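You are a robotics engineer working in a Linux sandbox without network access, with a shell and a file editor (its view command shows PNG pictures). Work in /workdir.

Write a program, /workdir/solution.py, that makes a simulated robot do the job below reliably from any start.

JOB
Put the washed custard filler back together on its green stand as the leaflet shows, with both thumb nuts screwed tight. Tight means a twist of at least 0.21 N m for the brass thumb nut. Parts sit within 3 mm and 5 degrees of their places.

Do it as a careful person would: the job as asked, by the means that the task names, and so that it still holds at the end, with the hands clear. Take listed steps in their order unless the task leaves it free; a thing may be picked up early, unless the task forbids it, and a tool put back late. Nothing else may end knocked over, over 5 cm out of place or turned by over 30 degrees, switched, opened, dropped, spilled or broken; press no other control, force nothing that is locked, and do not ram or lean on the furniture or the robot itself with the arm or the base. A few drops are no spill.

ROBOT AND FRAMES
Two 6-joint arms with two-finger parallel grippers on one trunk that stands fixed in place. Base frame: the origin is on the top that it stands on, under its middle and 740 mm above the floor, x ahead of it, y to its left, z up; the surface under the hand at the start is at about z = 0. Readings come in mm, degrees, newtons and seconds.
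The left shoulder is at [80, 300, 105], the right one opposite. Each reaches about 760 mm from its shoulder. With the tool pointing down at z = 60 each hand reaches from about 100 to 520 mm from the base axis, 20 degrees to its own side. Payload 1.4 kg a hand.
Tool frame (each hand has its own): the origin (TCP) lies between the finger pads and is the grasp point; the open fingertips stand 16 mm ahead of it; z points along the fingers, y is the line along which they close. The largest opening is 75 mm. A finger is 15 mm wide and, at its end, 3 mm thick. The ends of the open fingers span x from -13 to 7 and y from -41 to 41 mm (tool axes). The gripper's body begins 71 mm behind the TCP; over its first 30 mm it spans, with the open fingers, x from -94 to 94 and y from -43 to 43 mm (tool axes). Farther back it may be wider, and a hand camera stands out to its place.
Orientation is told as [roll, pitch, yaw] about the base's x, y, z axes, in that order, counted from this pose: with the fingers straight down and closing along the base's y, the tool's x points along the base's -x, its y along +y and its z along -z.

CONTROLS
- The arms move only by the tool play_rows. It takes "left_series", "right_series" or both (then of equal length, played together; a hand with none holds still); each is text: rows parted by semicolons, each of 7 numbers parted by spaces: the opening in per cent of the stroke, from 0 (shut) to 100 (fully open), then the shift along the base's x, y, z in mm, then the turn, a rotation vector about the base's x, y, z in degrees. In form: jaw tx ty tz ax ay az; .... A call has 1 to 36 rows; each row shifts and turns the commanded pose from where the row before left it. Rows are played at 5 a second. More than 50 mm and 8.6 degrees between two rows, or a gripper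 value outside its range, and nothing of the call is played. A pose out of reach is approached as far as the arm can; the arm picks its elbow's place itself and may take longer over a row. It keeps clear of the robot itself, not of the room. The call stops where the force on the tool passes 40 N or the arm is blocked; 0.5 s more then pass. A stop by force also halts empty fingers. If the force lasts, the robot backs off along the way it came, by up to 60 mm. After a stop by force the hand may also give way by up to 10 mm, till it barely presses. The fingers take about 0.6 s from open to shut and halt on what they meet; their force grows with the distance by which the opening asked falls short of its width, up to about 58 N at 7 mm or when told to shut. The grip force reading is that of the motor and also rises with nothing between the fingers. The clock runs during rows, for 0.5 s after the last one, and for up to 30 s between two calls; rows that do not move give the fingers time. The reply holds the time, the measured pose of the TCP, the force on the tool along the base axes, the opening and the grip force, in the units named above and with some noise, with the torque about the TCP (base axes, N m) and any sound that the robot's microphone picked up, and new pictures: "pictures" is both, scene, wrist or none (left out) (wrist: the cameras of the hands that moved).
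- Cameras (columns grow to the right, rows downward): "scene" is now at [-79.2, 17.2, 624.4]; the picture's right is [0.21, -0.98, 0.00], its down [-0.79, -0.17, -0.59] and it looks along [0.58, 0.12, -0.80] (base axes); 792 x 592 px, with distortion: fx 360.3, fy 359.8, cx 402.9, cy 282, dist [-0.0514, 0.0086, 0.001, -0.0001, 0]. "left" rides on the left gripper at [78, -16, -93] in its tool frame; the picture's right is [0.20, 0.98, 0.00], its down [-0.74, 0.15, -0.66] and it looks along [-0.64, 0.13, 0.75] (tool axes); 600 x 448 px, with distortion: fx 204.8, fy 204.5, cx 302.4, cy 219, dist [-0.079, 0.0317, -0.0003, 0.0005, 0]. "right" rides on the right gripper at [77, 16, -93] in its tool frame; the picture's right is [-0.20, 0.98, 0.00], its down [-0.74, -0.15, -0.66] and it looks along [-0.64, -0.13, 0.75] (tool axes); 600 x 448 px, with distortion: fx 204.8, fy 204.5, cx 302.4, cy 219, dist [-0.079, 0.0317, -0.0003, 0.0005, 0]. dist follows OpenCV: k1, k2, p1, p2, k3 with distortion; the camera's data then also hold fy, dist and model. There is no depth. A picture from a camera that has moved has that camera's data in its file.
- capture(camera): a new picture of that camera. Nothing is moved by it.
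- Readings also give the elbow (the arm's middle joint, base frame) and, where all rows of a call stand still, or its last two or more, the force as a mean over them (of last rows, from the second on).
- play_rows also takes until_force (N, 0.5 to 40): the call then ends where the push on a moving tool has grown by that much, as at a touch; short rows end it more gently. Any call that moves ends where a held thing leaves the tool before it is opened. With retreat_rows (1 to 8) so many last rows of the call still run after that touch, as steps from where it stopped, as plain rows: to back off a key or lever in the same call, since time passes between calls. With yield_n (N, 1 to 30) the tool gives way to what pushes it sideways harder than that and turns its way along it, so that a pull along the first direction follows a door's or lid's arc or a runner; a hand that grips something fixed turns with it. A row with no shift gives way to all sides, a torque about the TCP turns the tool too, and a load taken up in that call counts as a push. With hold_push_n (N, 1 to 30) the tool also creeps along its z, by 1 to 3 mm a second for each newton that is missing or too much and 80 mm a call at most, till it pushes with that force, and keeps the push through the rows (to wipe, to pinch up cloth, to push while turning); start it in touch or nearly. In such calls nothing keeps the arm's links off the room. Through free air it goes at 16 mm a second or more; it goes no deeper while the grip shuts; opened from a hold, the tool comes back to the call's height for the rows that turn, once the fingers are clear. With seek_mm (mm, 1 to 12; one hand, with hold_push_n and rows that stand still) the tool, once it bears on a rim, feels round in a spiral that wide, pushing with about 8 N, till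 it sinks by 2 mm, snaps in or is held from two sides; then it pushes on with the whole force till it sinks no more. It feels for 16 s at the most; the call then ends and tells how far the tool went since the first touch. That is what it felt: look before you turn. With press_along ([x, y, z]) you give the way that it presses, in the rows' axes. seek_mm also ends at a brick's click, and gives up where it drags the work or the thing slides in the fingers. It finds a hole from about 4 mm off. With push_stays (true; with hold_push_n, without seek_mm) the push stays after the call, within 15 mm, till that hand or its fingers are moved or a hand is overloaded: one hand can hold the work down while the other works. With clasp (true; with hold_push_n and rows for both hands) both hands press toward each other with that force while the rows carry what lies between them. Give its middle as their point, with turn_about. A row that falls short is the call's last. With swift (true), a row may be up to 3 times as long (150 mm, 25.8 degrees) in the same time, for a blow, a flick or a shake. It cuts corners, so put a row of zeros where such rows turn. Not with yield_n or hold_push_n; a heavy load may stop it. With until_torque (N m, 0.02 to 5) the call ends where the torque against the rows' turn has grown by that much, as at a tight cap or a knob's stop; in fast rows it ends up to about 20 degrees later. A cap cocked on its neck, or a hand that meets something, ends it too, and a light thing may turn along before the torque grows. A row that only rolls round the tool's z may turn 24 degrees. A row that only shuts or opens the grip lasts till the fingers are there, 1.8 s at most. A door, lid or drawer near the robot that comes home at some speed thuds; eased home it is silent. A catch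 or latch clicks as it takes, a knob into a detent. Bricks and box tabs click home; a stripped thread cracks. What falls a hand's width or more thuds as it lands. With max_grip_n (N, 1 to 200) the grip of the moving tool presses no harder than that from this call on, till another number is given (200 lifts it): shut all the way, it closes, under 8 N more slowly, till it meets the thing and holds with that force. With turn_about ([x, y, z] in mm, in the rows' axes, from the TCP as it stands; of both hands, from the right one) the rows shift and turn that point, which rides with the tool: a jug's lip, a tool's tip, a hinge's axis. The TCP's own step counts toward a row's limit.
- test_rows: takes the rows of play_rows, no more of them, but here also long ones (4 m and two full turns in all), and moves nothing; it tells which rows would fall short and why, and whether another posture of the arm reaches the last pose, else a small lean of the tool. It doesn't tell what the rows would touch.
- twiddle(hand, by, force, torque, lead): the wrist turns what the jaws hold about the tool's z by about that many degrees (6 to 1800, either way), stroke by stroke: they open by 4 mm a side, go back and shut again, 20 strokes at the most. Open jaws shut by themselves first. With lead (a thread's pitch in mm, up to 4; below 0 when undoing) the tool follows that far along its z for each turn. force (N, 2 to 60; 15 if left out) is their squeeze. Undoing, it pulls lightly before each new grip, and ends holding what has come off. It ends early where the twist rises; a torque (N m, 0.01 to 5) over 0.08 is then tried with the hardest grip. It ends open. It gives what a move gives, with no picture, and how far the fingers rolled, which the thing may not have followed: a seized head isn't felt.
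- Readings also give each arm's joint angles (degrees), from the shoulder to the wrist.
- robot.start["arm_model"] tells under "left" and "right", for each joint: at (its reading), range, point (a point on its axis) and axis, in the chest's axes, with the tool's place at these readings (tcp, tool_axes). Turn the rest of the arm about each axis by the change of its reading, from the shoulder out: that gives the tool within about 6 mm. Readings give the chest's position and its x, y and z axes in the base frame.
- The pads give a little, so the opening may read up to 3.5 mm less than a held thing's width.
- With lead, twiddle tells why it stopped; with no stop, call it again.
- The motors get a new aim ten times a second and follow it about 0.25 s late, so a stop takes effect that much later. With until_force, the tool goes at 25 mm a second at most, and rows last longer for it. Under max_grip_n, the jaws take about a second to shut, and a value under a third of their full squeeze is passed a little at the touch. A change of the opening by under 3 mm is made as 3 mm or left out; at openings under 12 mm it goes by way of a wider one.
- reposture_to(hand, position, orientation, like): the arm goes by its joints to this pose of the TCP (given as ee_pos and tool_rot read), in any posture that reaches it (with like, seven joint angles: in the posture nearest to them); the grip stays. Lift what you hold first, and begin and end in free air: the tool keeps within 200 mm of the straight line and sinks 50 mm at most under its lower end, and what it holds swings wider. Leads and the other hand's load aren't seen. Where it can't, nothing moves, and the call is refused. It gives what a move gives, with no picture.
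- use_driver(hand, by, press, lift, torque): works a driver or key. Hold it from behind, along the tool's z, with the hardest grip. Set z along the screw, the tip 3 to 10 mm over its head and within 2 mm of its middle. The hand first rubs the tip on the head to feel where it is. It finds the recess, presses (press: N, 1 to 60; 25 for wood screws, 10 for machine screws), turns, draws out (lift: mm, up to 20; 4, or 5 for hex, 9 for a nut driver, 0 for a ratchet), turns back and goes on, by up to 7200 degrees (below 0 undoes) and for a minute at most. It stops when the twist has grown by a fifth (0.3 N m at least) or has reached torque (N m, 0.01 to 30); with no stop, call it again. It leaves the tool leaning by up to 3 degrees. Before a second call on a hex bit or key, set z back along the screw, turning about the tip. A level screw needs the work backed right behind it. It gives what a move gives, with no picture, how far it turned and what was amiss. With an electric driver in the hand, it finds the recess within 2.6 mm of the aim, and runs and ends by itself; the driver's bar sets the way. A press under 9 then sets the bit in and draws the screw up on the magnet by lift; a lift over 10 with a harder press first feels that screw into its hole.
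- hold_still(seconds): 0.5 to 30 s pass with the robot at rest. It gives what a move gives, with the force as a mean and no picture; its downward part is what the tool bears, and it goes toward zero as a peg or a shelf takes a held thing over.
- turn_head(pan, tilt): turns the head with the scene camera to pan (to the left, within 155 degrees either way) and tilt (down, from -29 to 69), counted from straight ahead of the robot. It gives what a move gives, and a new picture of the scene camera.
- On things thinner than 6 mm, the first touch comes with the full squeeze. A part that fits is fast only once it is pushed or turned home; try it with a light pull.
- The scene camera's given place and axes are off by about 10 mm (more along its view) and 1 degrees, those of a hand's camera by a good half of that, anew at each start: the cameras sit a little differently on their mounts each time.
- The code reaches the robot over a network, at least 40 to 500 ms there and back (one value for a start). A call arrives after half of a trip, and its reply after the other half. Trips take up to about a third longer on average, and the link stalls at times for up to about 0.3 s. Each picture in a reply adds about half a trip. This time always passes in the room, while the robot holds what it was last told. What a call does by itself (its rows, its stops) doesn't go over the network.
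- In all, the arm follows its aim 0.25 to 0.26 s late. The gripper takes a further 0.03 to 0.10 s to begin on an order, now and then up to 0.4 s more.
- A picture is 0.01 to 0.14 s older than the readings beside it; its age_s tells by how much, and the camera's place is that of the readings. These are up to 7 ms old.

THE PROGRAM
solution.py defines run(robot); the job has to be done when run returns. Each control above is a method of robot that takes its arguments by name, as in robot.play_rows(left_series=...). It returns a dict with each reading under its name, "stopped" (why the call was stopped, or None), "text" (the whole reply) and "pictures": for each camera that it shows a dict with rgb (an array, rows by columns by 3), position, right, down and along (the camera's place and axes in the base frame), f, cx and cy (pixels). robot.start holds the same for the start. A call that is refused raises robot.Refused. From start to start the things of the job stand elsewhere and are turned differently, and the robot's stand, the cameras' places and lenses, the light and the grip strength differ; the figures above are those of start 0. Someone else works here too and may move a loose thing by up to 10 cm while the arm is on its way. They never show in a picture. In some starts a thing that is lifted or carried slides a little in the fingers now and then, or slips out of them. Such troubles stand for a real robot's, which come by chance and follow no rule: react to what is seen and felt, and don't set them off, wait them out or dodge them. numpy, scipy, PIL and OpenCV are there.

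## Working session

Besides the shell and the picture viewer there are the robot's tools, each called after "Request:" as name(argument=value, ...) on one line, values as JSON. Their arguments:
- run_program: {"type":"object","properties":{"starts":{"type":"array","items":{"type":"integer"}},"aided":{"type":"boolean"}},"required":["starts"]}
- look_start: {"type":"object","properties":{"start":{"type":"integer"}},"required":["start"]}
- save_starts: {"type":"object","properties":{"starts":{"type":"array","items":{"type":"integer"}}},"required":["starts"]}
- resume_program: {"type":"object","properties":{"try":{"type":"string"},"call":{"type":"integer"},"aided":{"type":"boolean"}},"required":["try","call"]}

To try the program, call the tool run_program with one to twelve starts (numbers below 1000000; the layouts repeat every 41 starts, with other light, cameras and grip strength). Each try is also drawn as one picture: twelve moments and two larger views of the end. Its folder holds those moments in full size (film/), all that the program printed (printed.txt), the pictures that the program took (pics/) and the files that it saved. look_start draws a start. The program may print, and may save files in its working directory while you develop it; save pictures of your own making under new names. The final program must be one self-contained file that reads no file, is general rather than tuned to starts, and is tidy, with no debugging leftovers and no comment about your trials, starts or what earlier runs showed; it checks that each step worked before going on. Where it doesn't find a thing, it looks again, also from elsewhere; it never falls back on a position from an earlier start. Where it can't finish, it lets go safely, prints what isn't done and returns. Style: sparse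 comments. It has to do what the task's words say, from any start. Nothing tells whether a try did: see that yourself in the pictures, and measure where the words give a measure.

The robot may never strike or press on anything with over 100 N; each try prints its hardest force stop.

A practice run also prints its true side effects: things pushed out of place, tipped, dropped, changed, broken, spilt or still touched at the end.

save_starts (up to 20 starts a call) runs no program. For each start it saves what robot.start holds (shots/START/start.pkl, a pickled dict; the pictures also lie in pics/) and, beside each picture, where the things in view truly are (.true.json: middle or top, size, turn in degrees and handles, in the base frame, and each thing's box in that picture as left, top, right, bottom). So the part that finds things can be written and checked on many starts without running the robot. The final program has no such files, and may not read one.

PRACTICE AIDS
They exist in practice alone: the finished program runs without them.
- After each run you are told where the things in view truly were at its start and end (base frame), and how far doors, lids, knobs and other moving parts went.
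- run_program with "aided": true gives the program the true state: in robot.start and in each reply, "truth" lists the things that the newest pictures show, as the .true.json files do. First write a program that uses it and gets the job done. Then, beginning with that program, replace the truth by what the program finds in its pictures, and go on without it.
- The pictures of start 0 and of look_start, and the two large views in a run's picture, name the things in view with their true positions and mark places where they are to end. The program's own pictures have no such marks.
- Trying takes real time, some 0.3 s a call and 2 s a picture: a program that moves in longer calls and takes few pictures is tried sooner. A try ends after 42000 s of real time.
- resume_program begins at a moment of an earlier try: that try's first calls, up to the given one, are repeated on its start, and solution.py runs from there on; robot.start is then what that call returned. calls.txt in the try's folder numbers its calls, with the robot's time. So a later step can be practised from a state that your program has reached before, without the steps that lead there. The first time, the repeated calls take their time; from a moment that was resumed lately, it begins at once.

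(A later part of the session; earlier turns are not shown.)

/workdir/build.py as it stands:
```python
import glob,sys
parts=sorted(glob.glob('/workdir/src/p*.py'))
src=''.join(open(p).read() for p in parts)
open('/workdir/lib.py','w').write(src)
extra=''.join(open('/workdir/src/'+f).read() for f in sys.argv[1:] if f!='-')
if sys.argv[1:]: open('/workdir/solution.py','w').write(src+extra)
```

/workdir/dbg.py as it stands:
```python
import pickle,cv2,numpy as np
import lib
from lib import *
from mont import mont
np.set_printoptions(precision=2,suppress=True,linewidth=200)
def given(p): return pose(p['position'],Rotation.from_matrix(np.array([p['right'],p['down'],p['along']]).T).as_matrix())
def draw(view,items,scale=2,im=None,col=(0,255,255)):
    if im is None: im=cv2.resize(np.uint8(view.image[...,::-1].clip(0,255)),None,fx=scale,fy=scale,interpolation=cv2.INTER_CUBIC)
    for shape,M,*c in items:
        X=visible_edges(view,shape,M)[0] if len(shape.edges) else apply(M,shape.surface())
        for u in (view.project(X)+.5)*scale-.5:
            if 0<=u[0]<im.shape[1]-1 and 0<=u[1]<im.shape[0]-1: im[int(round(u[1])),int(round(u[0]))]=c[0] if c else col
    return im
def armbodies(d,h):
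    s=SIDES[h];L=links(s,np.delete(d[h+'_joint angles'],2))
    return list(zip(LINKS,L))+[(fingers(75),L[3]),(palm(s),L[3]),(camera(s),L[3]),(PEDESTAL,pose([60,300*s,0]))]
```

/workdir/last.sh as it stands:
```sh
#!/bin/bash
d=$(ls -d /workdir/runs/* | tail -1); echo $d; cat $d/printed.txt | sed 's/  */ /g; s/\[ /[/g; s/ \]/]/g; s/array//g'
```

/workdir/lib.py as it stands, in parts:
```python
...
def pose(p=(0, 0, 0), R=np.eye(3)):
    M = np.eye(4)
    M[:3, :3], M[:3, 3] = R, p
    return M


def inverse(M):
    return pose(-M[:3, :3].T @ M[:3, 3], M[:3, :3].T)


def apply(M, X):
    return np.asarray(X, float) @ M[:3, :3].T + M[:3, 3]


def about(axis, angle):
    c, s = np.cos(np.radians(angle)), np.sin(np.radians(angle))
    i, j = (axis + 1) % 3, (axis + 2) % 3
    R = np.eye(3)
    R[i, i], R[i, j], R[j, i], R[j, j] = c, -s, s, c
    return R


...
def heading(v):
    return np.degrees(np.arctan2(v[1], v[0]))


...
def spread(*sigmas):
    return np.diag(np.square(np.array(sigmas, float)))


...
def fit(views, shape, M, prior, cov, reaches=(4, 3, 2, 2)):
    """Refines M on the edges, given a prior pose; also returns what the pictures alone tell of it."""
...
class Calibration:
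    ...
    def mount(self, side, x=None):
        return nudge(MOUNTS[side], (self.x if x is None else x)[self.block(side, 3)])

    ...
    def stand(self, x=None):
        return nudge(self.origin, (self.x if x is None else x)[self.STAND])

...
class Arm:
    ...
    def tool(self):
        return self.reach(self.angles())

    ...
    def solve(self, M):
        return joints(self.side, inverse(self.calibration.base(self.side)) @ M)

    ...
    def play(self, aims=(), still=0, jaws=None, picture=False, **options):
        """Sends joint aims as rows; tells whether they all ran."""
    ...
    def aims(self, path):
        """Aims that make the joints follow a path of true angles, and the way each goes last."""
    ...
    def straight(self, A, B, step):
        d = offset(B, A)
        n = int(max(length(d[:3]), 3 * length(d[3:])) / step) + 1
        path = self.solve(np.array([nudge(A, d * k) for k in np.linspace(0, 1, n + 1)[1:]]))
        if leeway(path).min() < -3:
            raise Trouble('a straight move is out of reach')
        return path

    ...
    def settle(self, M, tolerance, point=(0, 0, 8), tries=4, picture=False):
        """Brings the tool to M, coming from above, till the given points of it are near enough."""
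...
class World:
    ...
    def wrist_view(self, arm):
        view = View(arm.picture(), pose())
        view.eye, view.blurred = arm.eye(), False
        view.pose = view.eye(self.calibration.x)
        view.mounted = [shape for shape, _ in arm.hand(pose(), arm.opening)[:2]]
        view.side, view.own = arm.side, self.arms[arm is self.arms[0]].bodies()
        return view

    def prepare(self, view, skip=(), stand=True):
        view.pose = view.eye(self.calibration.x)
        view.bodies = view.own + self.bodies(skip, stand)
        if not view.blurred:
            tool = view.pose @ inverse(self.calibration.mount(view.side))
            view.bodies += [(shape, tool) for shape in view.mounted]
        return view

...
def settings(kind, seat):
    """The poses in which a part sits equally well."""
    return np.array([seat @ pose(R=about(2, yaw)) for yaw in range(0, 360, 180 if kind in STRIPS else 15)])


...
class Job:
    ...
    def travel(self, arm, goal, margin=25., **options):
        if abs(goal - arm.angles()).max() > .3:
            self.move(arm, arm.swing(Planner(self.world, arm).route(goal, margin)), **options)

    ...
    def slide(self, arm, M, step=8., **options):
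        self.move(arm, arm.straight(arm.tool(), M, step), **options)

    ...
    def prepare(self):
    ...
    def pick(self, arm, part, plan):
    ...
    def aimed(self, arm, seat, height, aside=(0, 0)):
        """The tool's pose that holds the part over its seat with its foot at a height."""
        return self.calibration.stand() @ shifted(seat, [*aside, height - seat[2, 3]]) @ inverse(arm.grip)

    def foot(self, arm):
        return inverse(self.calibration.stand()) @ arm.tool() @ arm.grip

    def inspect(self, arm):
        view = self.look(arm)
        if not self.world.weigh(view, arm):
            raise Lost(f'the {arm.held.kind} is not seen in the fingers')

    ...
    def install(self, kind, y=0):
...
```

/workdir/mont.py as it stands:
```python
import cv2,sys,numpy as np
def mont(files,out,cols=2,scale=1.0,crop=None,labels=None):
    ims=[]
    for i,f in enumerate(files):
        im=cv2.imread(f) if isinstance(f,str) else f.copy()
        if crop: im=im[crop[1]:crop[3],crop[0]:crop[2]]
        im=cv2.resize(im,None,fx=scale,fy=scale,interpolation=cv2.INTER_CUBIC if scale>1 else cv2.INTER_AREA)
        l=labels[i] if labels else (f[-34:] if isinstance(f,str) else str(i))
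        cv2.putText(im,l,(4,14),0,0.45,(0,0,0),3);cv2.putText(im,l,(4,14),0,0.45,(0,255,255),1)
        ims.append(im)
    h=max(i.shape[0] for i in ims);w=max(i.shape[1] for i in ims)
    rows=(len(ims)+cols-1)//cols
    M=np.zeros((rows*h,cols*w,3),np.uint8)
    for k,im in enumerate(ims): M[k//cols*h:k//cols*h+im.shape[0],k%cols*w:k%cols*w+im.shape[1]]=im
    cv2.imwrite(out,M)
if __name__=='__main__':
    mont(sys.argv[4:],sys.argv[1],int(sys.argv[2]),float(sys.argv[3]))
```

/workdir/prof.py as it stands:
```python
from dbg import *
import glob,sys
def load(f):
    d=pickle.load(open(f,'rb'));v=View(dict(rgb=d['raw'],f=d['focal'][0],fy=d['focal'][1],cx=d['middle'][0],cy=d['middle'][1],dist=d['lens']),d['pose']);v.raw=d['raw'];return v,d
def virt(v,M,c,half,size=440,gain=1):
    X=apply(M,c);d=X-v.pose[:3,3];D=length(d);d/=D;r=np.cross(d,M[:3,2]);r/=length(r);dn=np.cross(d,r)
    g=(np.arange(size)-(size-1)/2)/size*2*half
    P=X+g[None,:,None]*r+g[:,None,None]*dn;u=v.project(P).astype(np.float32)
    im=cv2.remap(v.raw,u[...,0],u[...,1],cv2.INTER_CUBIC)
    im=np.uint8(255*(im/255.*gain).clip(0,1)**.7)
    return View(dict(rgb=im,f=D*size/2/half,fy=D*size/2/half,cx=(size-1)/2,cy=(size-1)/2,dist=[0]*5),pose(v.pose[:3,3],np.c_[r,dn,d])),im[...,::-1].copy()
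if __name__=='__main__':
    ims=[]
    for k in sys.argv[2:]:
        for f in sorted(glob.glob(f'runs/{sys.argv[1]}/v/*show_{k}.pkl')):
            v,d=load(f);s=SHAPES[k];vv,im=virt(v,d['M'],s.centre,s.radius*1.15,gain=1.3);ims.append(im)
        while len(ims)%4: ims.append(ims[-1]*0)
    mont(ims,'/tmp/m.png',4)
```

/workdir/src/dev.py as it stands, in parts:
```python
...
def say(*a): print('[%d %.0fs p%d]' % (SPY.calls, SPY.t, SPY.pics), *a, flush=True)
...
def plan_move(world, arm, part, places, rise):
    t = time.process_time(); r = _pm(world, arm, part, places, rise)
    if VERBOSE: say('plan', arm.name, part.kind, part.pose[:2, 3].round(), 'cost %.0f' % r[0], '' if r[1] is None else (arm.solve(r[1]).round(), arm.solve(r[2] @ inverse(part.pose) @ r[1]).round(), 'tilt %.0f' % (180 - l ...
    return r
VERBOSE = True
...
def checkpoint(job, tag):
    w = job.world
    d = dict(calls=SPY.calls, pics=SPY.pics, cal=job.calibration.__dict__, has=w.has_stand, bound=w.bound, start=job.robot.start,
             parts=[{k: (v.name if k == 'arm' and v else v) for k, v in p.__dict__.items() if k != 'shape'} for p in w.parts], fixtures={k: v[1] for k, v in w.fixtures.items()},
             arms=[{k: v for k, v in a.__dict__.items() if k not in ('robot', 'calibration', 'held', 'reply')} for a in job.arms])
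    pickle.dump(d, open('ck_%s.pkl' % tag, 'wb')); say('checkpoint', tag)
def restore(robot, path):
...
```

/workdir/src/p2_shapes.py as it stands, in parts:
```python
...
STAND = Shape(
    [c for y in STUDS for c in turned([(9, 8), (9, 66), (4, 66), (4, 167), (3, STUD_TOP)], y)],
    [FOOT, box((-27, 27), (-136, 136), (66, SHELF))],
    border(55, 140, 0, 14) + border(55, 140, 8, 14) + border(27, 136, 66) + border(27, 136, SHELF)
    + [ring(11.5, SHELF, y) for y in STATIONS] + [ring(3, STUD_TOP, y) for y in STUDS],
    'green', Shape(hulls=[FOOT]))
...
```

```bash
cd /workdir && ./last.sh | cut -c1-170 | head -40; ls runs/013_start0/o | tr '\n' ' '; cd runs/013_start0/o; python ../../../mont.py /tmp/m.png 3 0.66 02[5-9]_held.jpg 027_stand.jpg 03[0-2]_stand.jpg
```

```text
/workdir/runs/013_start0
[66 240s p27] done nozzle 0
[86 292s p32] done nozzle -76
[86 292s p32] checkpoint nozzle
[110 360s p38] done valve -76
[110 360s p38] plan left valve [243. 279.] cost 24 (([9., -17., 133., 56., 89., -6.]), ([45., 20., 82., 68., 89., -0.]), 'tilt 10') 0.1s
[110 360s p38] plan left valve [245. 352.] cost 26 (([-14., -16., 132., 55., 90., 1.]), ([45., 20., 82., 68., 89., -0.]), 'tilt 10') 0.0s
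[110 360s p38] plan right valve [243. 279.] cost inf 0.1s
[110 360s p38] plan right valve [245. 352.] cost inf 0.0s
[110 360s p38] plan left valve [243. 279.] cost 24 (([9., -17., 133., 56., 89., -6.]), ([45., 20., 82., 68., 89., -0.]), 'tilt 10') 0.1s
[111 365s p39] gauge True [0.82 0.69 0.5] jump [0.21 -0.06 0.74 -0.05 -0.1 -0.01] stand [312.98 49.5] -0.42
[111 365s p39] refine valve True [0.86 0.77 0.65] at [243.39 280.58 23.1] lean 0.0 jump [0.58 1.62 -0.84 0. 0.04 0.]
[111 365s p39] plan left valve [244. 281.] cost 27 (([7., -17., 133., 55., 91., 7.]), ([45., 20., 82., 68., 89., -0.]), 'tilt 10') 0.1s
[113 370s p40] settle False 1 [1.61 -1.16 -0.51 -0.16 -0.57 -0.27]
[113 370s p40] gauge True [0.83 0.69 0.42] jump [-0.07 -0.98 -0.12 -0.12 0.06 -0.05] stand [312.86 49.79] -0.38
[113 370s p40] refine valve True [0.85 0.79 0.56] at [244.42 280.5 21.66] lean 0.1 jump [0.58 -0.03 -0.74 -0. 0.05 0.]
[115 375s p40] settle True 1 [0.68 -0.29 -0.08 0.05 -0.18 0.01]
[116 378s p40] play l tool [243.78 279.61 62.38] [10.1 0.1] yaw 180.0 pull [0.6 1. 1. -0.7 0.9 0.7] F [-0.9 -0.2 4.] op 16.9 22.8
[117 380s p40] play l foot [-68.64 229.88 65.59] [-1.1 -0.2] yaw 0.4 pull [-0.1 -0.1 -0.8 0.8 -0.3 -0.1] F [0. 0.4 -0.8] op 16.7 21.9
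[118 385s p41] play l foot [2.76 0.53 118.75] [-0.2 0.4] yaw -45.2 pull [2. 1. -0.2 -1.5 -0.7 -0.1] F [-2.3 3. -1.9] op 16.7 21.9
[118 385s p41] gauge True [0.77 0.81 0.62] jump [0.76 -0.2 0.18 -0.05 -0.1 -0.] stand [312.87 49.78] -0.39
[118 385s p41] weigh valve True [0.58 0.7 0.63] jump [-2.19 0.13 0.21 -0.19 -2.01 0.03] foot [4.87 -0.91 119.02] up [-1.86 1.72]
[119 388s p41] play l foot [5.19 -1.82 118.86] [-2.5 2.] yaw -45.3 pull [1.5 1.2 1.9 -0.4 0.7 1.8] F [1.4 -0.8 9.2] op 16.7 22.0
[120 391s p41] play l foot [10.65 -6.06 115.06] [-3. 1.9] yaw -45.1 pull [1.2 0.5 2.3 0.8 0. 1.3] F [2.3 -1.7 11.] op 16.7 22.5
[121 394s p41] play l foot [15.7 -8.29 110.07] [-3.8 2.3] yaw -44.9 pull [1.5 0.8 1.2 4.4 -0.5 1.2] F [4.3 -1.3 11.1] op 16.7 22.1
[122 396s p41] play l foot [14.05 -7.32 109.35] [-3.1 2.1] yaw -45.2 pull [1.6 0.2 1.4 4.4 -0.1 1.8] F [3.6 -2.7 11.5] op 16.7 22.6
[122 396s p41] settle False 4 [11.75 -6. 5.56 -2.07 -3.11 -0.14]
[123 397s p42] play l foot [13.95 -7.23 109.16] [-3. 2.] yaw -45.2 pull [1.4 -0.4 1.4 3.3 0.2 1.5] F [4.9 -1.2 11.5] op 16.7 22.0
[123 397s p42] gauge True [0.71 0.79 0.54] jump [2.07 -0.78 0.92 -0.2 -0.31 0.15] stand [312.89 49.69] -0.4
[123 397s p42] weigh valve True [0.54 0.66 0.62] jump [-0.46 0.06 0.16 -0.03 -0.81 0.02] foot [15.85 -7.89 110.12] up [-3.96 2.72]
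[124 401s p42] play l foot [7.39 -2.43 101.75] [-1.1 0.7] yaw -44.9 pull [1.8 -1.1 0.8 3.2 0.6 1.4] F [5.4 -1.6 8.3] op 16.7 22.5
[125 404s p42] play l foot [6.14 -1.65 101.18] [-0.3 0.] yaw -44.8 pull [1.7 -3.4 1.7 -0.1 0.6 1.3] F [5.6 -2.6 9.3] op 16.7 22.2
[126 407s p42] play l foot [-0.08 -0.47 92.77] [0.8 -0.8] yaw -45.0 pull [0.9 -3.1 0.3 1.5 0.9 0.8] F [5. -3.7 4.8] op 16.7 22.2
[127 409s p42] play l foot [-0.84 0.39 95.42] [1. -0.6] yaw -45.3 pull [1.2 -2.7 0.5 0. 1.7 1.5] F [3.1 -2.2 1.6] op 16.7 22.1
[127 409s p42] settle False 4 [-0.14 -0.01 -8.01 0.6 1.01 -0.26]
[128 410s p43] play l foot [-0.95 0.51 95.4] [1.1 -0.7] yaw -45.3 pull [1.1 -2.2 0.8 -0.6 1.5 1.3] F [4.7 -1.7 2.4] op 16.7 22.3
[128 410s p43] gauge True [0.69 0.82 0.62] jump [0.57 -0.52 0.5 -0.12 -0.12 0.] stand [312.89 49.72] -0.4
[128 410s p43] weigh valve True [0.64 0.75 0.54] jump [-11.87 0.49 1.58 -0.24 -22.2 0.55] foot [8.19 -7.98 95.64] up [-14.48 14.72]
Traceback (most recent call last):
023_nozzle.jpg 023_stand.jpg 024_nozzle.jpg 024_stand.jpg 025_held.jpg 025_stand.jpg 026_held.jpg 026_stand.jpg 027_stand.jpg 028_nozzle.jpg 028_stand.jpg 029_nozzle.jpg 029_stand.jpg 030_held.jpg 031_held.jpg 032_stand.jpg 033_valve.jpg 034_valve.jpg 035_held.jpg 036_held.jpg 037_held.jpg 038_stand.jpg 039_stand.jpg 039_valve.jpg 040_stand.jpg 040_valve.jpg 041_held.jpg 041_stand.jpg 042_held.jpg 042_stand.jpg 043_held.jpg 043_stand.jpg 
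```

View /tmp/m.png

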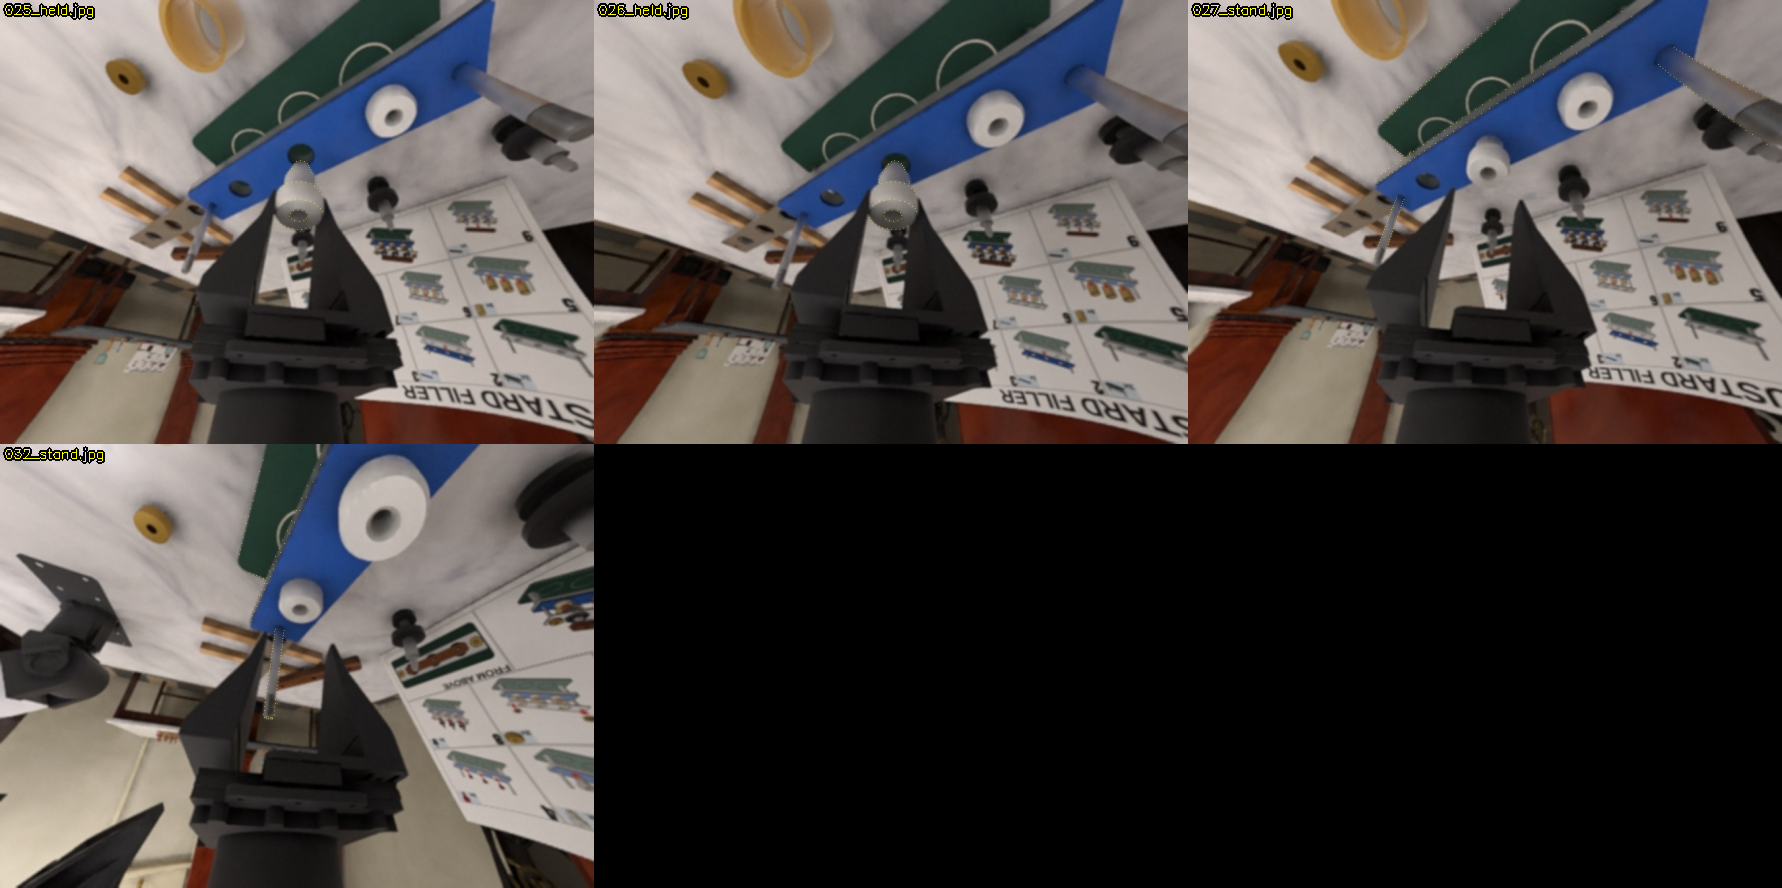

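```bash
cd /workdir && cat > src/x1.py <<'E'
def run(robot):
    global VERBOSE
    job = restore(robot, '/workdir/runs/011_start0/ck_n1.pkl'); VERBOSE = True
    for p in job.world.parts:
        if p.seat is not None and p.kind == 'nozzle': p.seat[2, 3] = 48.5
    job.install('nozzle', 0)
E
python build.py dev.py x1.py && python -c "import solution"
```

```text
(no output)
```

Request:
resume_program(try="011_start0", call=50)

```text
start 0: the program ran to its end; ended at 240 s after 16 calls; force stops 0; side effects: none; picture: runs/014_start0/film.png
truly, at the start (base frame, mm): custard filler stand middle [315.0, 50.0, 84.0], turned -90.0 degrees; white nozzle middle [408.0, 368.0, 26.0], turned 17.0 degrees; white nozzle middle [209.0, 99.0, 26.0], turned -172.0 degrees; white nozzle middle [131.0, 104.0, 26.0], turned -152.0 degrees; blue gasket middle [255.0, -260.0, 18.0], turned -90.0 degrees; red valve middle [245.0, 420.0, 42.0], turned -90.0 degrees; red valve middle [245.0, 350.0, 42.0], turned -90.0 degrees; red valve middle [245.0, 280.0, 42.0], turned -90.0 degrees; amber barrel middle [355.0, 473.0, 31.0], turned 30.0 degrees; amber barrel middle [208.0, 32.0, 31.0], turned 175.0 degrees; amber barrel middle [167.0, 487.0, 31.0], turned -76.0 degrees; clamp plate middle [345.0, -260.0, 19.0], turned -90.0 degrees; wooden push bar middle [460.0, -266.0, 21.0], turned 52.0 degrees; black piston middle [490.0, -60.0, 44.0], turned -4.0 degrees; black piston middle [452.0, 250.0, 44.0], turned -57.0 degrees; black piston middle [461.0, 91.0, 44.0], turned 20.0 degrees
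truly, at the end (base frame, mm): custard filler stand middle [315.0, 50.0, 84.0], turned -90.0 degrees; white nozzle middle [315.0, 126.0, 74.0], turned -59.0 degrees; white nozzle middle [209.0, 99.0, 26.0], turned -172.0 degrees; white nozzle middle [314.0, 51.0, 95.0], turned -122.0 degrees; blue gasket middle [315.0, 50.0, 82.0], turned -90.0 degrees; red valve middle [245.0, 350.0, 42.0], turned -90.0 degrees; red valve middle [245.0, 280.0, 42.0], turned -90.0 degrees; amber barrel middle [208.0, 32.0, 31.0], turned 175.0 degrees; amber barrel middle [167.0, 487.0, 31.0], turned -76.0 degrees; clamp plate middle [345.0, -260.0, 19.0], turned -90.0 degrees; wooden push bar middle [460.0, -266.0, 22.0], turned 52.0 degrees; black piston middle [490.0, -60.0, 44.0], turned -4.0 degrees; black piston middle [452.0, 250.0, 44.0], turned -57.0 degrees; black piston middle [461.0, 91.0, 44.0], turned 20.0 degrees; brass thumb nut middle [181.0, -77.0, 9.0], turned 34.0 degrees; brass thumb nut middle [152.0, 31.0, 9.0], turned 9.0 degrees
]), array([45., 20., 86., 65., 89., -0.]), 'tilt 9') 0.0s
[53 208s p24] settle True 1 [ 0.32 -0.23 -0.37 -0.13  0.28  0.18]
[53 208s p24] gauge True [0.88 0.48 0.31] jump [ 0.3  -0.03 -0.29  0.01 -0.08  0.  ] stand [313.09  49.27] -0.46
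[53 208s p24] refine nozzle True [0.67 0.61 1.  ] at [129.88 102.57  -4.47] lean 1.4 jump [0.01 0.79 1.29 0.45 0.22 0.  ]
[55 212s p24] settle True 1 [ 0.28 -0.53 -0.02  0.04 -0.01  0.01]
[56 216s p24]    play l tool [130.02 101.8   48.27] [ 2.4 -8. ] yaw 105.1 pull [ 0.8  0.6  1.2 -0.8  0.7  0.7] F [-0.3 -0.8  0.9] op 30.6 20.9
[57 218s p24]    play l foot [-183.43   51.67   37.14] [ 0.2 -0.7] yaw 0.3 pull [-0.8 -0.3 -1.3  1.2  0.2 -0.7] F [-0.6 -0.9 -2.1] op 30.6 20.7
[58 222s p25]    play l foot [ -0.38  -0.6  100.49] [ 0.1 -0.1] yaw 30.0 pull [-1.2  0.8 -0.5  0.5  1.   0.7] F [-2.1  1.7 -3. ] op 30.6 20.9
[58 222s p25] gauge True [0.77 0.81 0.62] jump [ 0.21  0.09  0.31 -0.02  0.03  0.03] stand [313.08  49.37] -0.45
[58 222s p25] weigh nozzle True [0.6  0.46 0.79] jump [ 0.89 -0.31 -1.01  0.97  1.83 -0.19] foot [ -1.03   0.01 101.62] up [ 2.1  -0.63]
[59 226s p25]    play l foot [-1.17 -0.3  85.37] [ 0.4 -0.5] yaw 30.1 pull [ 0.7 -1.7  1.3 -1.6  0.8  0.6] F [ 3.  -2.   0.9] op 30.6 20.4
[60 228s p25]    play l foot [-0.21  0.21 87.02] [ 0.2 -0. ] yaw 29.9 pull [ 1.2 -1.1  1.  -1.   1.3  1.1] F [ 2.5 -2.6  1.2] op 30.6 20.8
[60 228s p25] settle True 2 [ 0.02  0.18 -0.98  0.03  0.25  0.  ]
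[61 229s p26]    play l foot [-0.    0.01 86.92] [ 0.2 -0. ] yaw 29.9 pull [ 1.1 -1.1  1.1 -1.   1.2  1.1] F [ 3.4 -3.3  1.7] op 30.6 20.7
[61 229s p26] gauge True [0.77 0.8  0.59] jump [-0.06 -0.56 -0.26 -0.03 -0.01 -0.06] stand [313.08  49.36] -0.45
[61 229s p26] weigh nozzle True [0.62 0.53 0.79] jump [-0.03  0.11 -0.07 -0.13 -0.13  0.  ] foot [-0.   -0.4  86.71] up [ 0.07 -0.  ]
[62 232s p26]    play l foot [-1.08 -0.44 77.11] [ 0. -0.] yaw 29.8 pull [-0.3 -1.   1.  -1.1  0.   0. ] F [ 2.9 -1.8  0.7] op 30.6 20.3
[63 235s p26]    play l foot [ 1.33 -2.31 64.83] [-1.8  1.6] yaw 29.8 pull [-0.3  3.2  2.8 -3.4 -0.2 -0. ] F [-0.6  0.3 14.1] op 30.6 20.5
[64 236s p26]    play l foot [ 2.07 -1.68 65.54] [-1.8  1.6] yaw 30.0 pull [ 0.1  0.6  0.6 -0.6 -0.1 -0. ] F [ 0.7 -1.1  4.3] op 30.4 20.2
[65 238s p26]    play l foot [ 1.84 -1.15 64.81] [-1.8  1.6] yaw 30.0 pull [ 0.1  0.6  0.4 -0.5 -0.1  0. ] F [ 1.6 -1.3  0.6] op 44.5 0.0
[66 240s p27] gauge True [0.77 0.79 0.54] jump [ 0.26  0.2   0.21 -0.02 -0.02  0.06] stand [313.09  49.36] -0.45
```

```bash
cd /workdir && cat > src/x1.py <<'E'
def run(robot):
    global VERBOSE
    job = restore(robot, '/workdir/runs/011_start0/ck_n1.pkl'); VERBOSE = False; w = job.world; cal = job.calibration
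    for p in w.parts:
        if p.seat is not None and p.kind == 'nozzle': p.seat[2, 3] = 48.5
    arm = job.arms[0]; part = [p for p in w.parts if p.kind == 'nozzle' and p.seat is None][0]
    places = cal.stand() @ settings('nozzle', pose([0, 0, 48.5]))
    place = job.pick(arm, part, lambda: plan_move(w, arm, part, places, 55))
    seat = pose([0, 0, 48.5], about(2, heading((inverse(cal.stand()) @ place)[:3, 0])))
    job.travel(arm, arm.solve(job.aimed(arm, seat, 110)), picture=True); job.inspect(arm)
    checkpoint(job, 'held')
    a0 = arm.aim.copy(); arm.play([a0 - 3 * arm.SLACK, a0 - 3 * arm.SLACK, a0 - arm.SLACK, a0, a0 + arm.SLACK], 2); q0 = arm.q.copy(); t0 = None
    for k in (1, .4, -.2, -.8, -1.2, -1.6, -2, -2.6, -3.2, -2.4, -1.6, -1, -.5, 0, 1):
        arm.play([a0 + k * arm.SLACK], 1, picture=True); view = w.prepare(w.wrist_view(arm), stand=False)
        M = fit([view], STAND, cal.stand(), cal.stand(), spread(3, 3, 3, 1, 1, 1))[0]
        t = arm.solve(cal.stand() @ inverse(M) @ view.pose @ inverse(cal.mount(1))); t0 = t if t0 is None else t0
        print('%.1f' % k, 'read', arm.q - q0, 'true-read', t - t0 - arm.q + q0, arm.force, arm.moment)
    for aside in ((0, 0), (1, 0), (-1, 0), (0, 1), (0, -1), (2, 0), (-2, 0), (0, 2), (0, -2), (3.5, 0), (0, 3.5)):
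        arm.settle(job.aimed(arm, seat, 90, aside), .5, apply(arm.grip, [0, 0, 0]))
        arm.play(arm.aims(arm.straight(arm.tool(), job.aimed(arm, seat, 60, aside), 2.5))[0], 1, picture=True)
        a = job.foot(arm)[:3, 3]; job.inspect(arm); F = job.foot(arm)
        print(aside, 'read', a, 'seen', F[:3, 3], np.degrees(F[:2, 2]), arm.force)
        job.slide(arm, job.aimed(arm, seat, 96), 5)
E
python build.py dev.py x1.py && python -c "import solution"
```

```text
(no output)
```

Request:
resume_program(try="011_start0", call=50)

```text
start 0: the program ran to its end; ended at 423 s after 88 calls; force stops 0; side effects: filler nozzle2 is still touched; picture: runs/015_start0/film.png
truly, at the start (base frame, mm): custard filler stand middle [315.0, 50.0, 84.0], turned -90.0 degrees; white nozzle middle [408.0, 368.0, 26.0], turned 17.0 degrees; white nozzle middle [209.0, 99.0, 26.0], turned -172.0 degrees; white nozzle middle [131.0, 104.0, 26.0], turned -152.0 degrees; blue gasket middle [255.0, -260.0, 18.0], turned -90.0 degrees; red valve middle [245.0, 420.0, 42.0], turned -90.0 degrees; red valve middle [245.0, 350.0, 42.0], turned -90.0 degrees; red valve middle [245.0, 280.0, 42.0], turned -90.0 degrees; amber barrel middle [355.0, 473.0, 31.0], turned 30.0 degrees; amber barrel middle [208.0, 32.0, 31.0], turned 175.0 degrees; amber barrel middle [167.0, 487.0, 31.0], turned -76.0 degrees; clamp plate middle [345.0, -260.0, 19.0], turned -90.0 degrees; wooden push bar middle [460.0, -266.0, 21.0], turned 52.0 degrees; black piston middle [490.0, -60.0, 44.0], turned -4.0 degrees; black piston middle [452.0, 250.0, 44.0], turned -57.0 degrees; black piston middle [461.0, 91.0, 44.0], turned 20.0 degrees
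truly, at the end (base frame, mm): custard filler stand middle [315.0, 50.0, 84.0], turned -90.0 degrees; white nozzle middle [314.0, 126.0, 108.0], turned -54.0 degrees; white nozzle middle [209.0, 99.0, 26.0], turned -172.0 degrees; white nozzle middle [314.0, 51.0, 126.0], turned -122.0 degrees; blue gasket middle [315.0, 50.0, 116.0], turned -90.0 degrees; red valve middle [245.0, 350.0, 42.0], turned -90.0 degrees; red valve middle [245.0, 280.0, 42.0], turned -90.0 degrees; amber barrel middle [208.0, 32.0, 31.0], turned 175.0 degrees; amber barrel middle [167.0, 487.0, 31.0], turned -76.0 degrees; clamp plate middle [345.0, -260.0, 19.0], turned -90.0 degrees; wooden push bar middle [460.0, -266.0, 22.0], turned 52.0 degrees; black piston middle [490.0, -60.0, 44.0], turned -4.0 degrees; black piston middle [452.0, 250.0, 44.0], turned -57.0 degrees; black piston middle [461.0, 91.0, 44.0], turned 20.0 degrees; brass thumb nut middle [181.0, -77.0, 9.0], turned 34.0 degrees; brass thumb nut middle [152.0, 31.0, 9.0], turned 9.0 degrees
e-read [ 0.21  0.07  0.05  0.    0.07 -0.01] [-0.6  0.5 -1.6] [ 0.03  0.05 -0.01]
-1.2 read [-0.36 -0.18 -1.13 -1.11 -0.19 -0.92] true-read [ 0.29  0.18 -0.07  0.12  0.1   0.  ] [-0.3 -0.4 -1.5] [ 0.04 -0.01  0.04]
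-1.6 read [-0.38 -0.18 -2.17 -1.17 -0.32 -1.22] true-read [ 0.31  0.3  -0.29  0.26  0.16  0.06] [ 0.5 -1.  -0.1] [ 0.04 -0.02  0.01]
-2.0 read [-0.38 -0.77 -2.41 -1.73 -0.67 -1.4 ] true-read [ 0.29  0.26 -0.2   0.23  0.16  0.05] [-0.1 -0.4 -1.9] [0.02 0.01 0.06]
-2.6 read [-0.49 -1.15 -3.55 -1.92 -0.79 -2.15] true-read [ 0.4   0.37 -0.33  0.34  0.26  0.13] [ 0.1  0.1 -2.1] [0.04 0.01 0.05]
-3.2 read [-0.97 -1.61 -4.64 -2.23 -1.49 -2.56] true-read [ 0.31  0.47 -0.63  0.6   0.18  0.06] [ 0.2 -0.3 -1.3] [0.02 0.   0.04]
-2.4 read [-0.79 -1.69 -4.5  -2.5  -1.42 -2.58] true-read [ 0.17  0.48 -0.71  0.59  0.16  0.07] [ 2.3 -1.6  1.3] [ 0.    0.03 -0.02]
-1.6 read [-0.73 -1.61 -3.73 -2.13 -1.38 -2.17] true-read [ 0.17  0.36 -0.62  0.44  0.19  0.14] [-0.6  0.6 -0.5] [-0.03 -0.03  0.01]
-1.0 read [-0.64 -1.62 -2.57 -1.77 -1.31 -1.63] true-read [ 0.01  0.16 -0.19  0.14 -0.02  0.06] [ 0.1 -0.5 -0.2] [-0.03  0.02 -0.02]
-0.5 read [-0.57 -1.57 -1.84 -1.67 -0.98 -1.38] true-read [-0.07  0.02 -0.07  0.01 -0.02  0.01] [-0.7  0.7  0.5] [ 0.    0.   -0.02]
0.0 read [-0.56 -1.14 -1.4  -1.26 -0.72 -1.11] true-read [-0.1   0.07 -0.05 -0.03 -0.1  -0.07] [-0.1  0.   0.1] [-0.04  0.03 -0.06]
1.0 read [-0.18  0.44 -0.47 -0.07 -0.12 -0.08] true-read [-0.05  0.07 -0.09 -0.03  0.01 -0.05] [0.2 0.2 1. ] [-0.05 -0.01 -0.04]
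(0, 0) read [ 1.89 -1.43 66.11] seen [ 0.91 -0.17 66.84] [-0.95 -0.58] [ 3.2 -2.4  3.3]
(1, 0) read [ 1.21  0.86 66.99] seen [ 0.69  0.18 66.85] [-0.37  0.66] [ 1.5 -1.   2.6]
(-1, 0) read [-0.43 -1.03 66.74] seen [ 0.47 -0.2  66.69] [-1.33  0.59] [ 2.1 -2.3  2.4]
(0, 1) read [ 0.67  0.04 71.45] seen [ 0.02 -0.38 71.5 ] [-0.94  1.31] [1.2 0.3 0.9]
(0, -1) read [ 0.23 -0.18 69.77] seen [ 0.42 -0.16 69.59] [-1.06  1.05] [ 0.4 -0.5  0.9]
(2, 0) read [ 0.57 -0.31 62.65] seen [ 1.14  0.24 62.87] [-0.31  0.34] [-1.2 -0.3  4.8]
(-2, 0) read [ 0.35 -0.45 62.95] seen [ 0.84 -0.2  62.87] [-0.85 -0.06] [ 1.2 -1.3  5.6]
(0, 2) read [ 0.31 -0.02 64.84] seen [ 0.07  0.19 64.77] [0.03 0.47] [ 2.2 -2.6  1.2]
(0, -2) read [ 0.13 -0.14 63.69] seen [ 0.44  0.1  63.3 ] [-0.5  -0.56] [ 3.3 -0.5  1.4]
(3.5, 0) read [ 1.98  0.39 62.8 ] seen [ 1.22 -0.14 63.06] [0.6  0.08] [ 1.6 -2.2  1.8]
(0, 3.5) read [ 1.27  1.19 62.71] seen [ 1.36  0.68 62.9 ] [-0.44  0.46] [ 0.9 -0.7  4.3]
```

```bash
cd /workdir && ./last.sh | cut -c1-170 | head -8; cd runs/015_start0/o; ls | tr '\n' ' '; python - <<'E'
import sys;sys.path.insert(0,'/workdir')
from prof import *
ims=[]
for f in sorted(glob.glob('/workdir/runs/015_start0/v/*held*')):
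    v,d=load(f);vv,im=virt(v,d['M'],[0,0,20],45,400);ims.append(im)
mont(ims,'/tmp/m.png',4)
E
```

```text
/workdir/runs/015_start0
[58 222s p25] checkpoint held
1.0 read [0. 0. 0. 0. 0. 0.] true-read [0. 0. 0. 0. 0. 0.] [-0.2 0.7 0.6] [-0.05 -0.01 -0.03]
0.4 read [-0.04 -0.03 -0.03 -0.04 0. 0.06] true-read [0.04 0.03 0.04 0.01 0. -0.01] [1.2 -0.5 0.9] [0. 0.04 0.02]
-0.2 read [-0.17 -0.06 0.01 -0.24 -0.13 -0.07] true-read [0.12 0.07 0.02 0.02 0.06 0.02] [-0.7 1.8 -2.1] [0.01 0. 0.01]
-0.8 read [-0.28 -0.08 -0.58 -0.65 -0.17 -0.66] true-read [0.21 0.07 0.05 0. 0.07 -0.01] [-0.6 0.5 -1.6] [0.03 0.05 -0.01]
-1.2 read [-0.36 -0.18 -1.13 -1.11 -0.19 -0.92] true-read [0.29 0.18 -0.07 0.12 0.1 0.] [-0.3 -0.4 -1.5] [0.04 -0.01 0.04]
-1.6 read [-0.38 -0.18 -2.17 -1.17 -0.32 -1.22] true-read [0.31 0.3 -0.29 0.26 0.16 0.06] [0.5 -1. -0.1] [0.04 -0.02 0.01]
023_nozzle.jpg 023_stand.jpg 024_nozzle.jpg 024_stand.jpg 025_held.jpg 025_stand.jpg 041_held.jpg 041_stand.jpg 042_held.jpg 042_stand.jpg 043_held.jpg 043_stand.jpg 044_held.jpg 044_stand.jpg 045_held.jpg 045_stand.jpg 046_held.jpg 046_stand.jpg 047_held.jpg 047_stand.jpg 048_held.jpg 048_stand.jpg 049_held.jpg 049_stand.jpg 050_held.jpg 050_stand.jpg 051_held.jpg 051_stand.jpg 
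```

View /tmp/m.png

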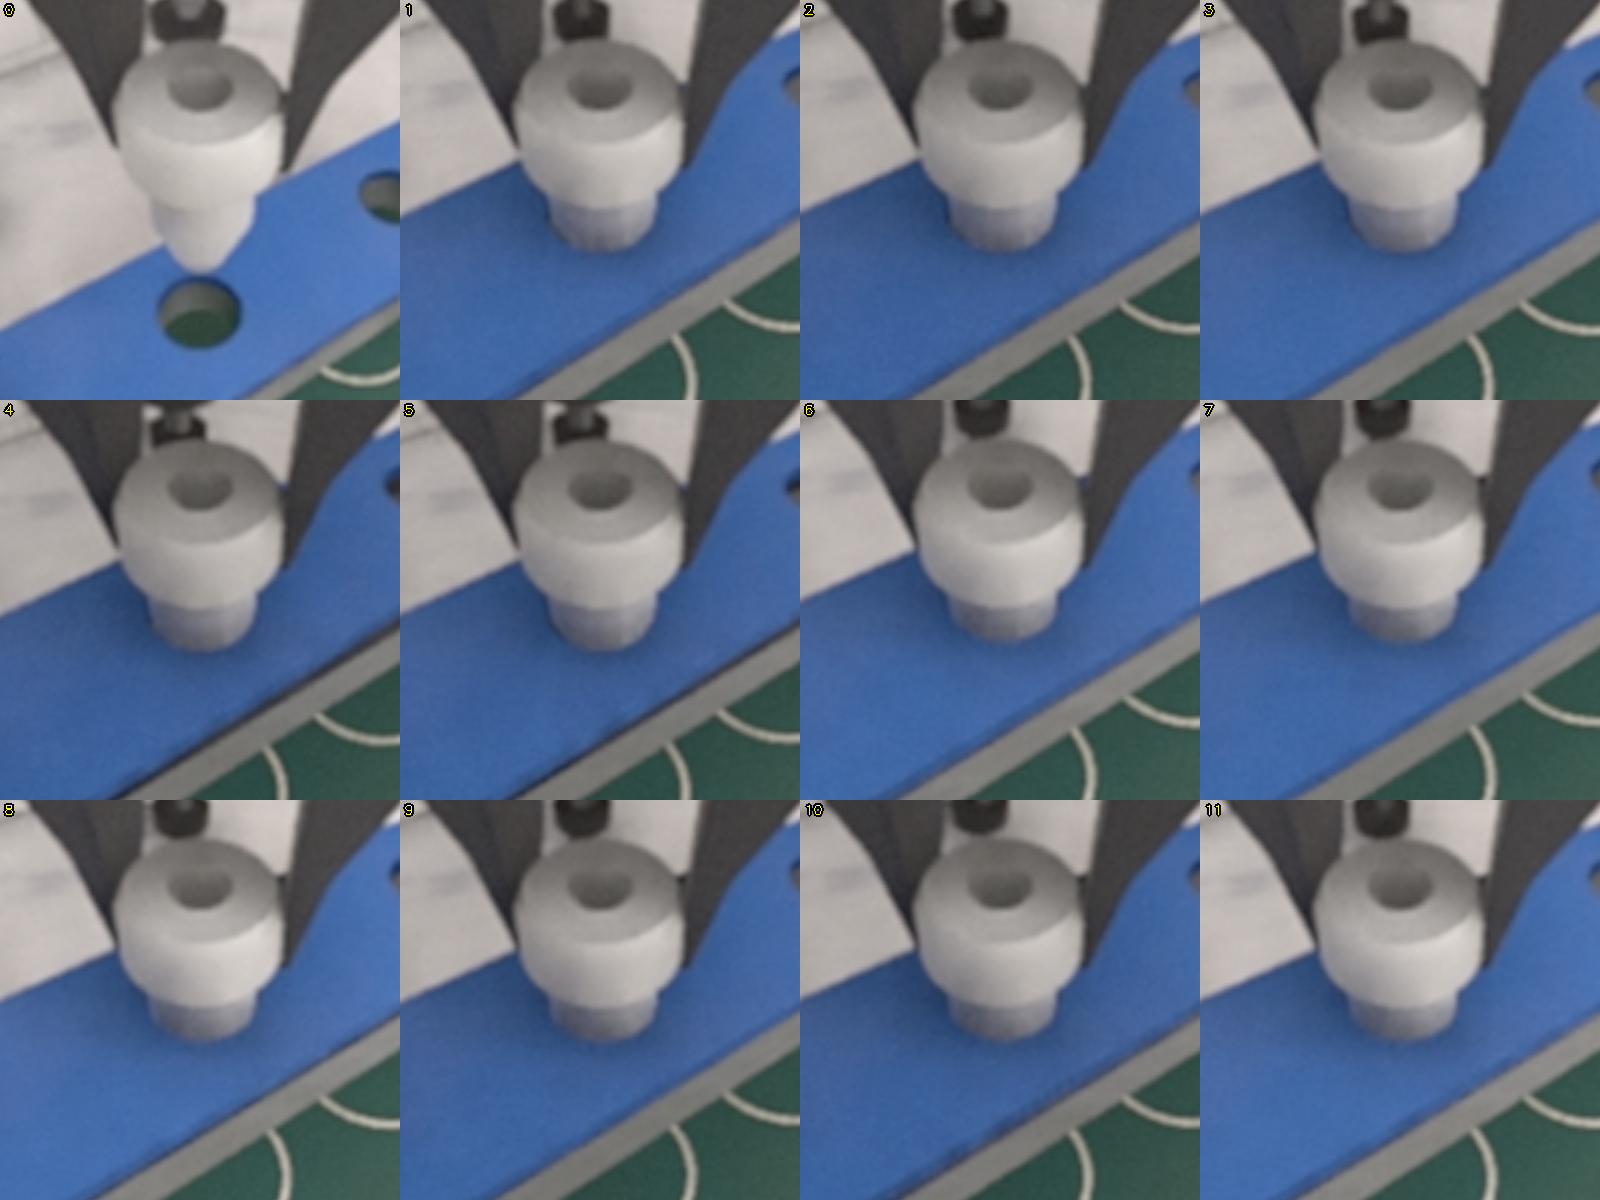

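```bash
cd /workdir && cat > src/x1.py <<'E'
def run(robot):
    global VERBOSE
    job = restore(robot, '/workdir/runs/015_start0/ck_held.pkl'); VERBOSE = False; w = job.world; cal = job.calibration
    arm = job.arms[0]; seat = pose([0, 0, 48.5], about(2, heading(job.foot(arm)[:3, 0])))
    def rep(tag, pic=True):
        a = job.foot(arm)[:3, 3]
        if pic: job.inspect(arm)
        F = job.foot(arm); say(tag, 'read', a, 'seen', F[:3, 3], np.degrees(F[:2, 2]), arm.force, ((arm.aim - arm.q - arm.lag[:, 0]) / arm.lag[:, 1]).round(1))
    aside = (-1.5, 0)
    arm.settle(job.aimed(arm, seat, 90, aside), .5, apply(arm.grip, [0, 0, 0])); rep('hover')
    for z in (76, 72, 69, 66, 63):
        arm.play(arm.aims(arm.straight(arm.tool(), job.aimed(arm, seat, z, aside), 2.5))[0], 1, picture=z < 70); rep(z, z < 70)
    for k in range(2):
        arm.play(still=5, hold_push_n=10, seek_mm=3, press_along=[0, 0, -1], picture=True)
        print({k: v for k, v in arm.reply.items() if k not in ('pictures', 'text') and not k.startswith(('left', 'right', 'chest'))}); rep('seek')
        arm.play(still=2); rep('still', False)
E
python build.py dev.py x1.py && python -c "import solution"
```

```text
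(no output)
```

Request:
resume_program(try="015_start0", call=58)

```text
start 0: the program ran to its end; ended at 281 s after 14 calls; force stops 0; side effects: filler nozzle2 is still touched; picture: runs/016_start0/film.png
truly, at the start (base frame, mm): custard filler stand middle [315.0, 50.0, 84.0], turned -90.0 degrees; white nozzle middle [408.0, 368.0, 26.0], turned 17.0 degrees; white nozzle middle [209.0, 99.0, 26.0], turned -172.0 degrees; white nozzle middle [131.0, 104.0, 26.0], turned -152.0 degrees; blue gasket middle [255.0, -260.0, 18.0], turned -90.0 degrees; red valve middle [245.0, 420.0, 42.0], turned -90.0 degrees; red valve middle [245.0, 350.0, 42.0], turned -90.0 degrees; red valve middle [245.0, 280.0, 42.0], turned -90.0 degrees; amber barrel middle [355.0, 473.0, 31.0], turned 30.0 degrees; amber barrel middle [208.0, 32.0, 31.0], turned 175.0 degrees; amber barrel middle [167.0, 487.0, 31.0], turned -76.0 degrees; clamp plate middle [345.0, -260.0, 19.0], turned -90.0 degrees; wooden push bar middle [460.0, -266.0, 21.0], turned 52.0 degrees; black piston middle [490.0, -60.0, 44.0], turned -4.0 degrees; black piston middle [452.0, 250.0, 44.0], turned -57.0 degrees; black piston middle [461.0, 91.0, 44.0], turned 20.0 degrees
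truly, at the end (base frame, mm): custard filler stand middle [315.0, 50.0, 84.0], turned -90.0 degrees; white nozzle middle [315.0, 126.0, 74.0], turned -59.0 degrees; white nozzle middle [209.0, 99.0, 26.0], turned -172.0 degrees; white nozzle middle [314.0, 50.0, 94.0], turned -122.0 degrees; blue gasket middle [315.0, 50.0, 82.0], turned -90.0 degrees; red valve middle [245.0, 350.0, 42.0], turned -90.0 degrees; red valve middle [245.0, 280.0, 42.0], turned -90.0 degrees; amber barrel middle [208.0, 32.0, 31.0], turned 175.0 degrees; amber barrel middle [167.0, 487.0, 31.0], turned -76.0 degrees; clamp plate middle [345.0, -260.0, 19.0], turned -90.0 degrees; wooden push bar middle [460.0, -266.0, 22.0], turned 52.0 degrees; black piston middle [490.0, -60.0, 44.0], turned -4.0 degrees; black piston middle [452.0, 250.0, 44.0], turned -57.0 degrees; black piston middle [461.0, 91.0, 44.0], turned 20.0 degrees; brass thumb nut middle [181.0, -77.0, 9.0], turned 34.0 degrees; brass thumb nut middle [152.0, 31.0, 9.0], turned 9.0 degrees
[63 234s p26] hover read [-0.7   0.2  90.15] seen [-1.33 -0.11 90.27] [-0.17  0.41] [ 3.7 -2.3  1.2] [ 1.5 -1.1  1.3 -1.2  1.3  1.1]
[64 237s p26] 76 read [-2.03  0.   75.34] seen [-2.03  0.   75.34] [0.09 0.11] [-0.1  0.3  0.9] [ 1.1  1.1  0.6 -0.6  1.2  1.1]
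[65 238s p26] 72 read [-0.86 -0.19 70.78] seen [-0.86 -0.19 70.78] [-0.21  0.14] [ 1.1 -0.1  0.3] [ 1.   1.2  0.4 -0.   0.9  1.1]
[66 240s p27] 69 read [ 0.18 -1.5  68.36] seen [-0.12  0.03 68.28] [ 0.03 -0.92] [ 1.4 -0.4  0.7] [ 1.   1.   0.8  0.  -1.1  0.9]
[67 241s p28] 66 read [ 0.34 -0.45 66.34] seen [ 0.44 -0.45 66.71] [-0.55  0.27] [ 1.7 -2.8  1.2] [-0.8 -0.8  0.7 -0.1 -0.9 -0.6]
[68 243s p29] 63 read [ 0.14 -0.76 66.52] seen [ 0.52 -0.81 66.61] [-0.57  0.33] [1.4 0.5 4.8] [ 1.   1.2  1.6 -1.3 -1.1  1.6]
{'stopped': None, 'time_s': 260.9, 'the left tool went since the first touch': [0.1, 0.0, -1.6], 'head pan, tilt': [8.0, 53.0]}
[69 261s p30] seek read [ 1.9  -2.51 64.33] seen [ 1.53 -1.54 65.22] [-1.47  0.8 ] [0.2 1.1 9.2] [ 0.7  3.4 -2.6  5.2 -1.6  1.3]
[70 262s p30] still read [ 1.5  -1.67 65.21] seen [ 1.5  -1.67 65.21] [-1.47  0.8 ] [-0.1  2.1  7.8] [ 0.7  3.4 -2.5  5.2 -1.6  1.1]
{'stopped': None, 'time_s': 279.5, 'the left tool went since the first touch': [0.2, -0.1, -0.7], 'head pan, tilt': [8.0, 53.0]}
[71 280s p31] seek read [ 2.07 -1.22 64.76] seen [ 1.98 -1.27 64.64] [-1.39  0.85] [ 0.8 -0.1 10.2] [ 1.1  3.5 -2.8  5.6 -1.2  1.4]
[72 281s p31] still read [ 1.98 -1.27 64.64] seen [ 1.98 -1.27 64.64] [-1.39  0.85] [ 0.7 -0.7  9.1] [ 1.1  3.5 -2.8  5.6 -1.2  1.4]
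```

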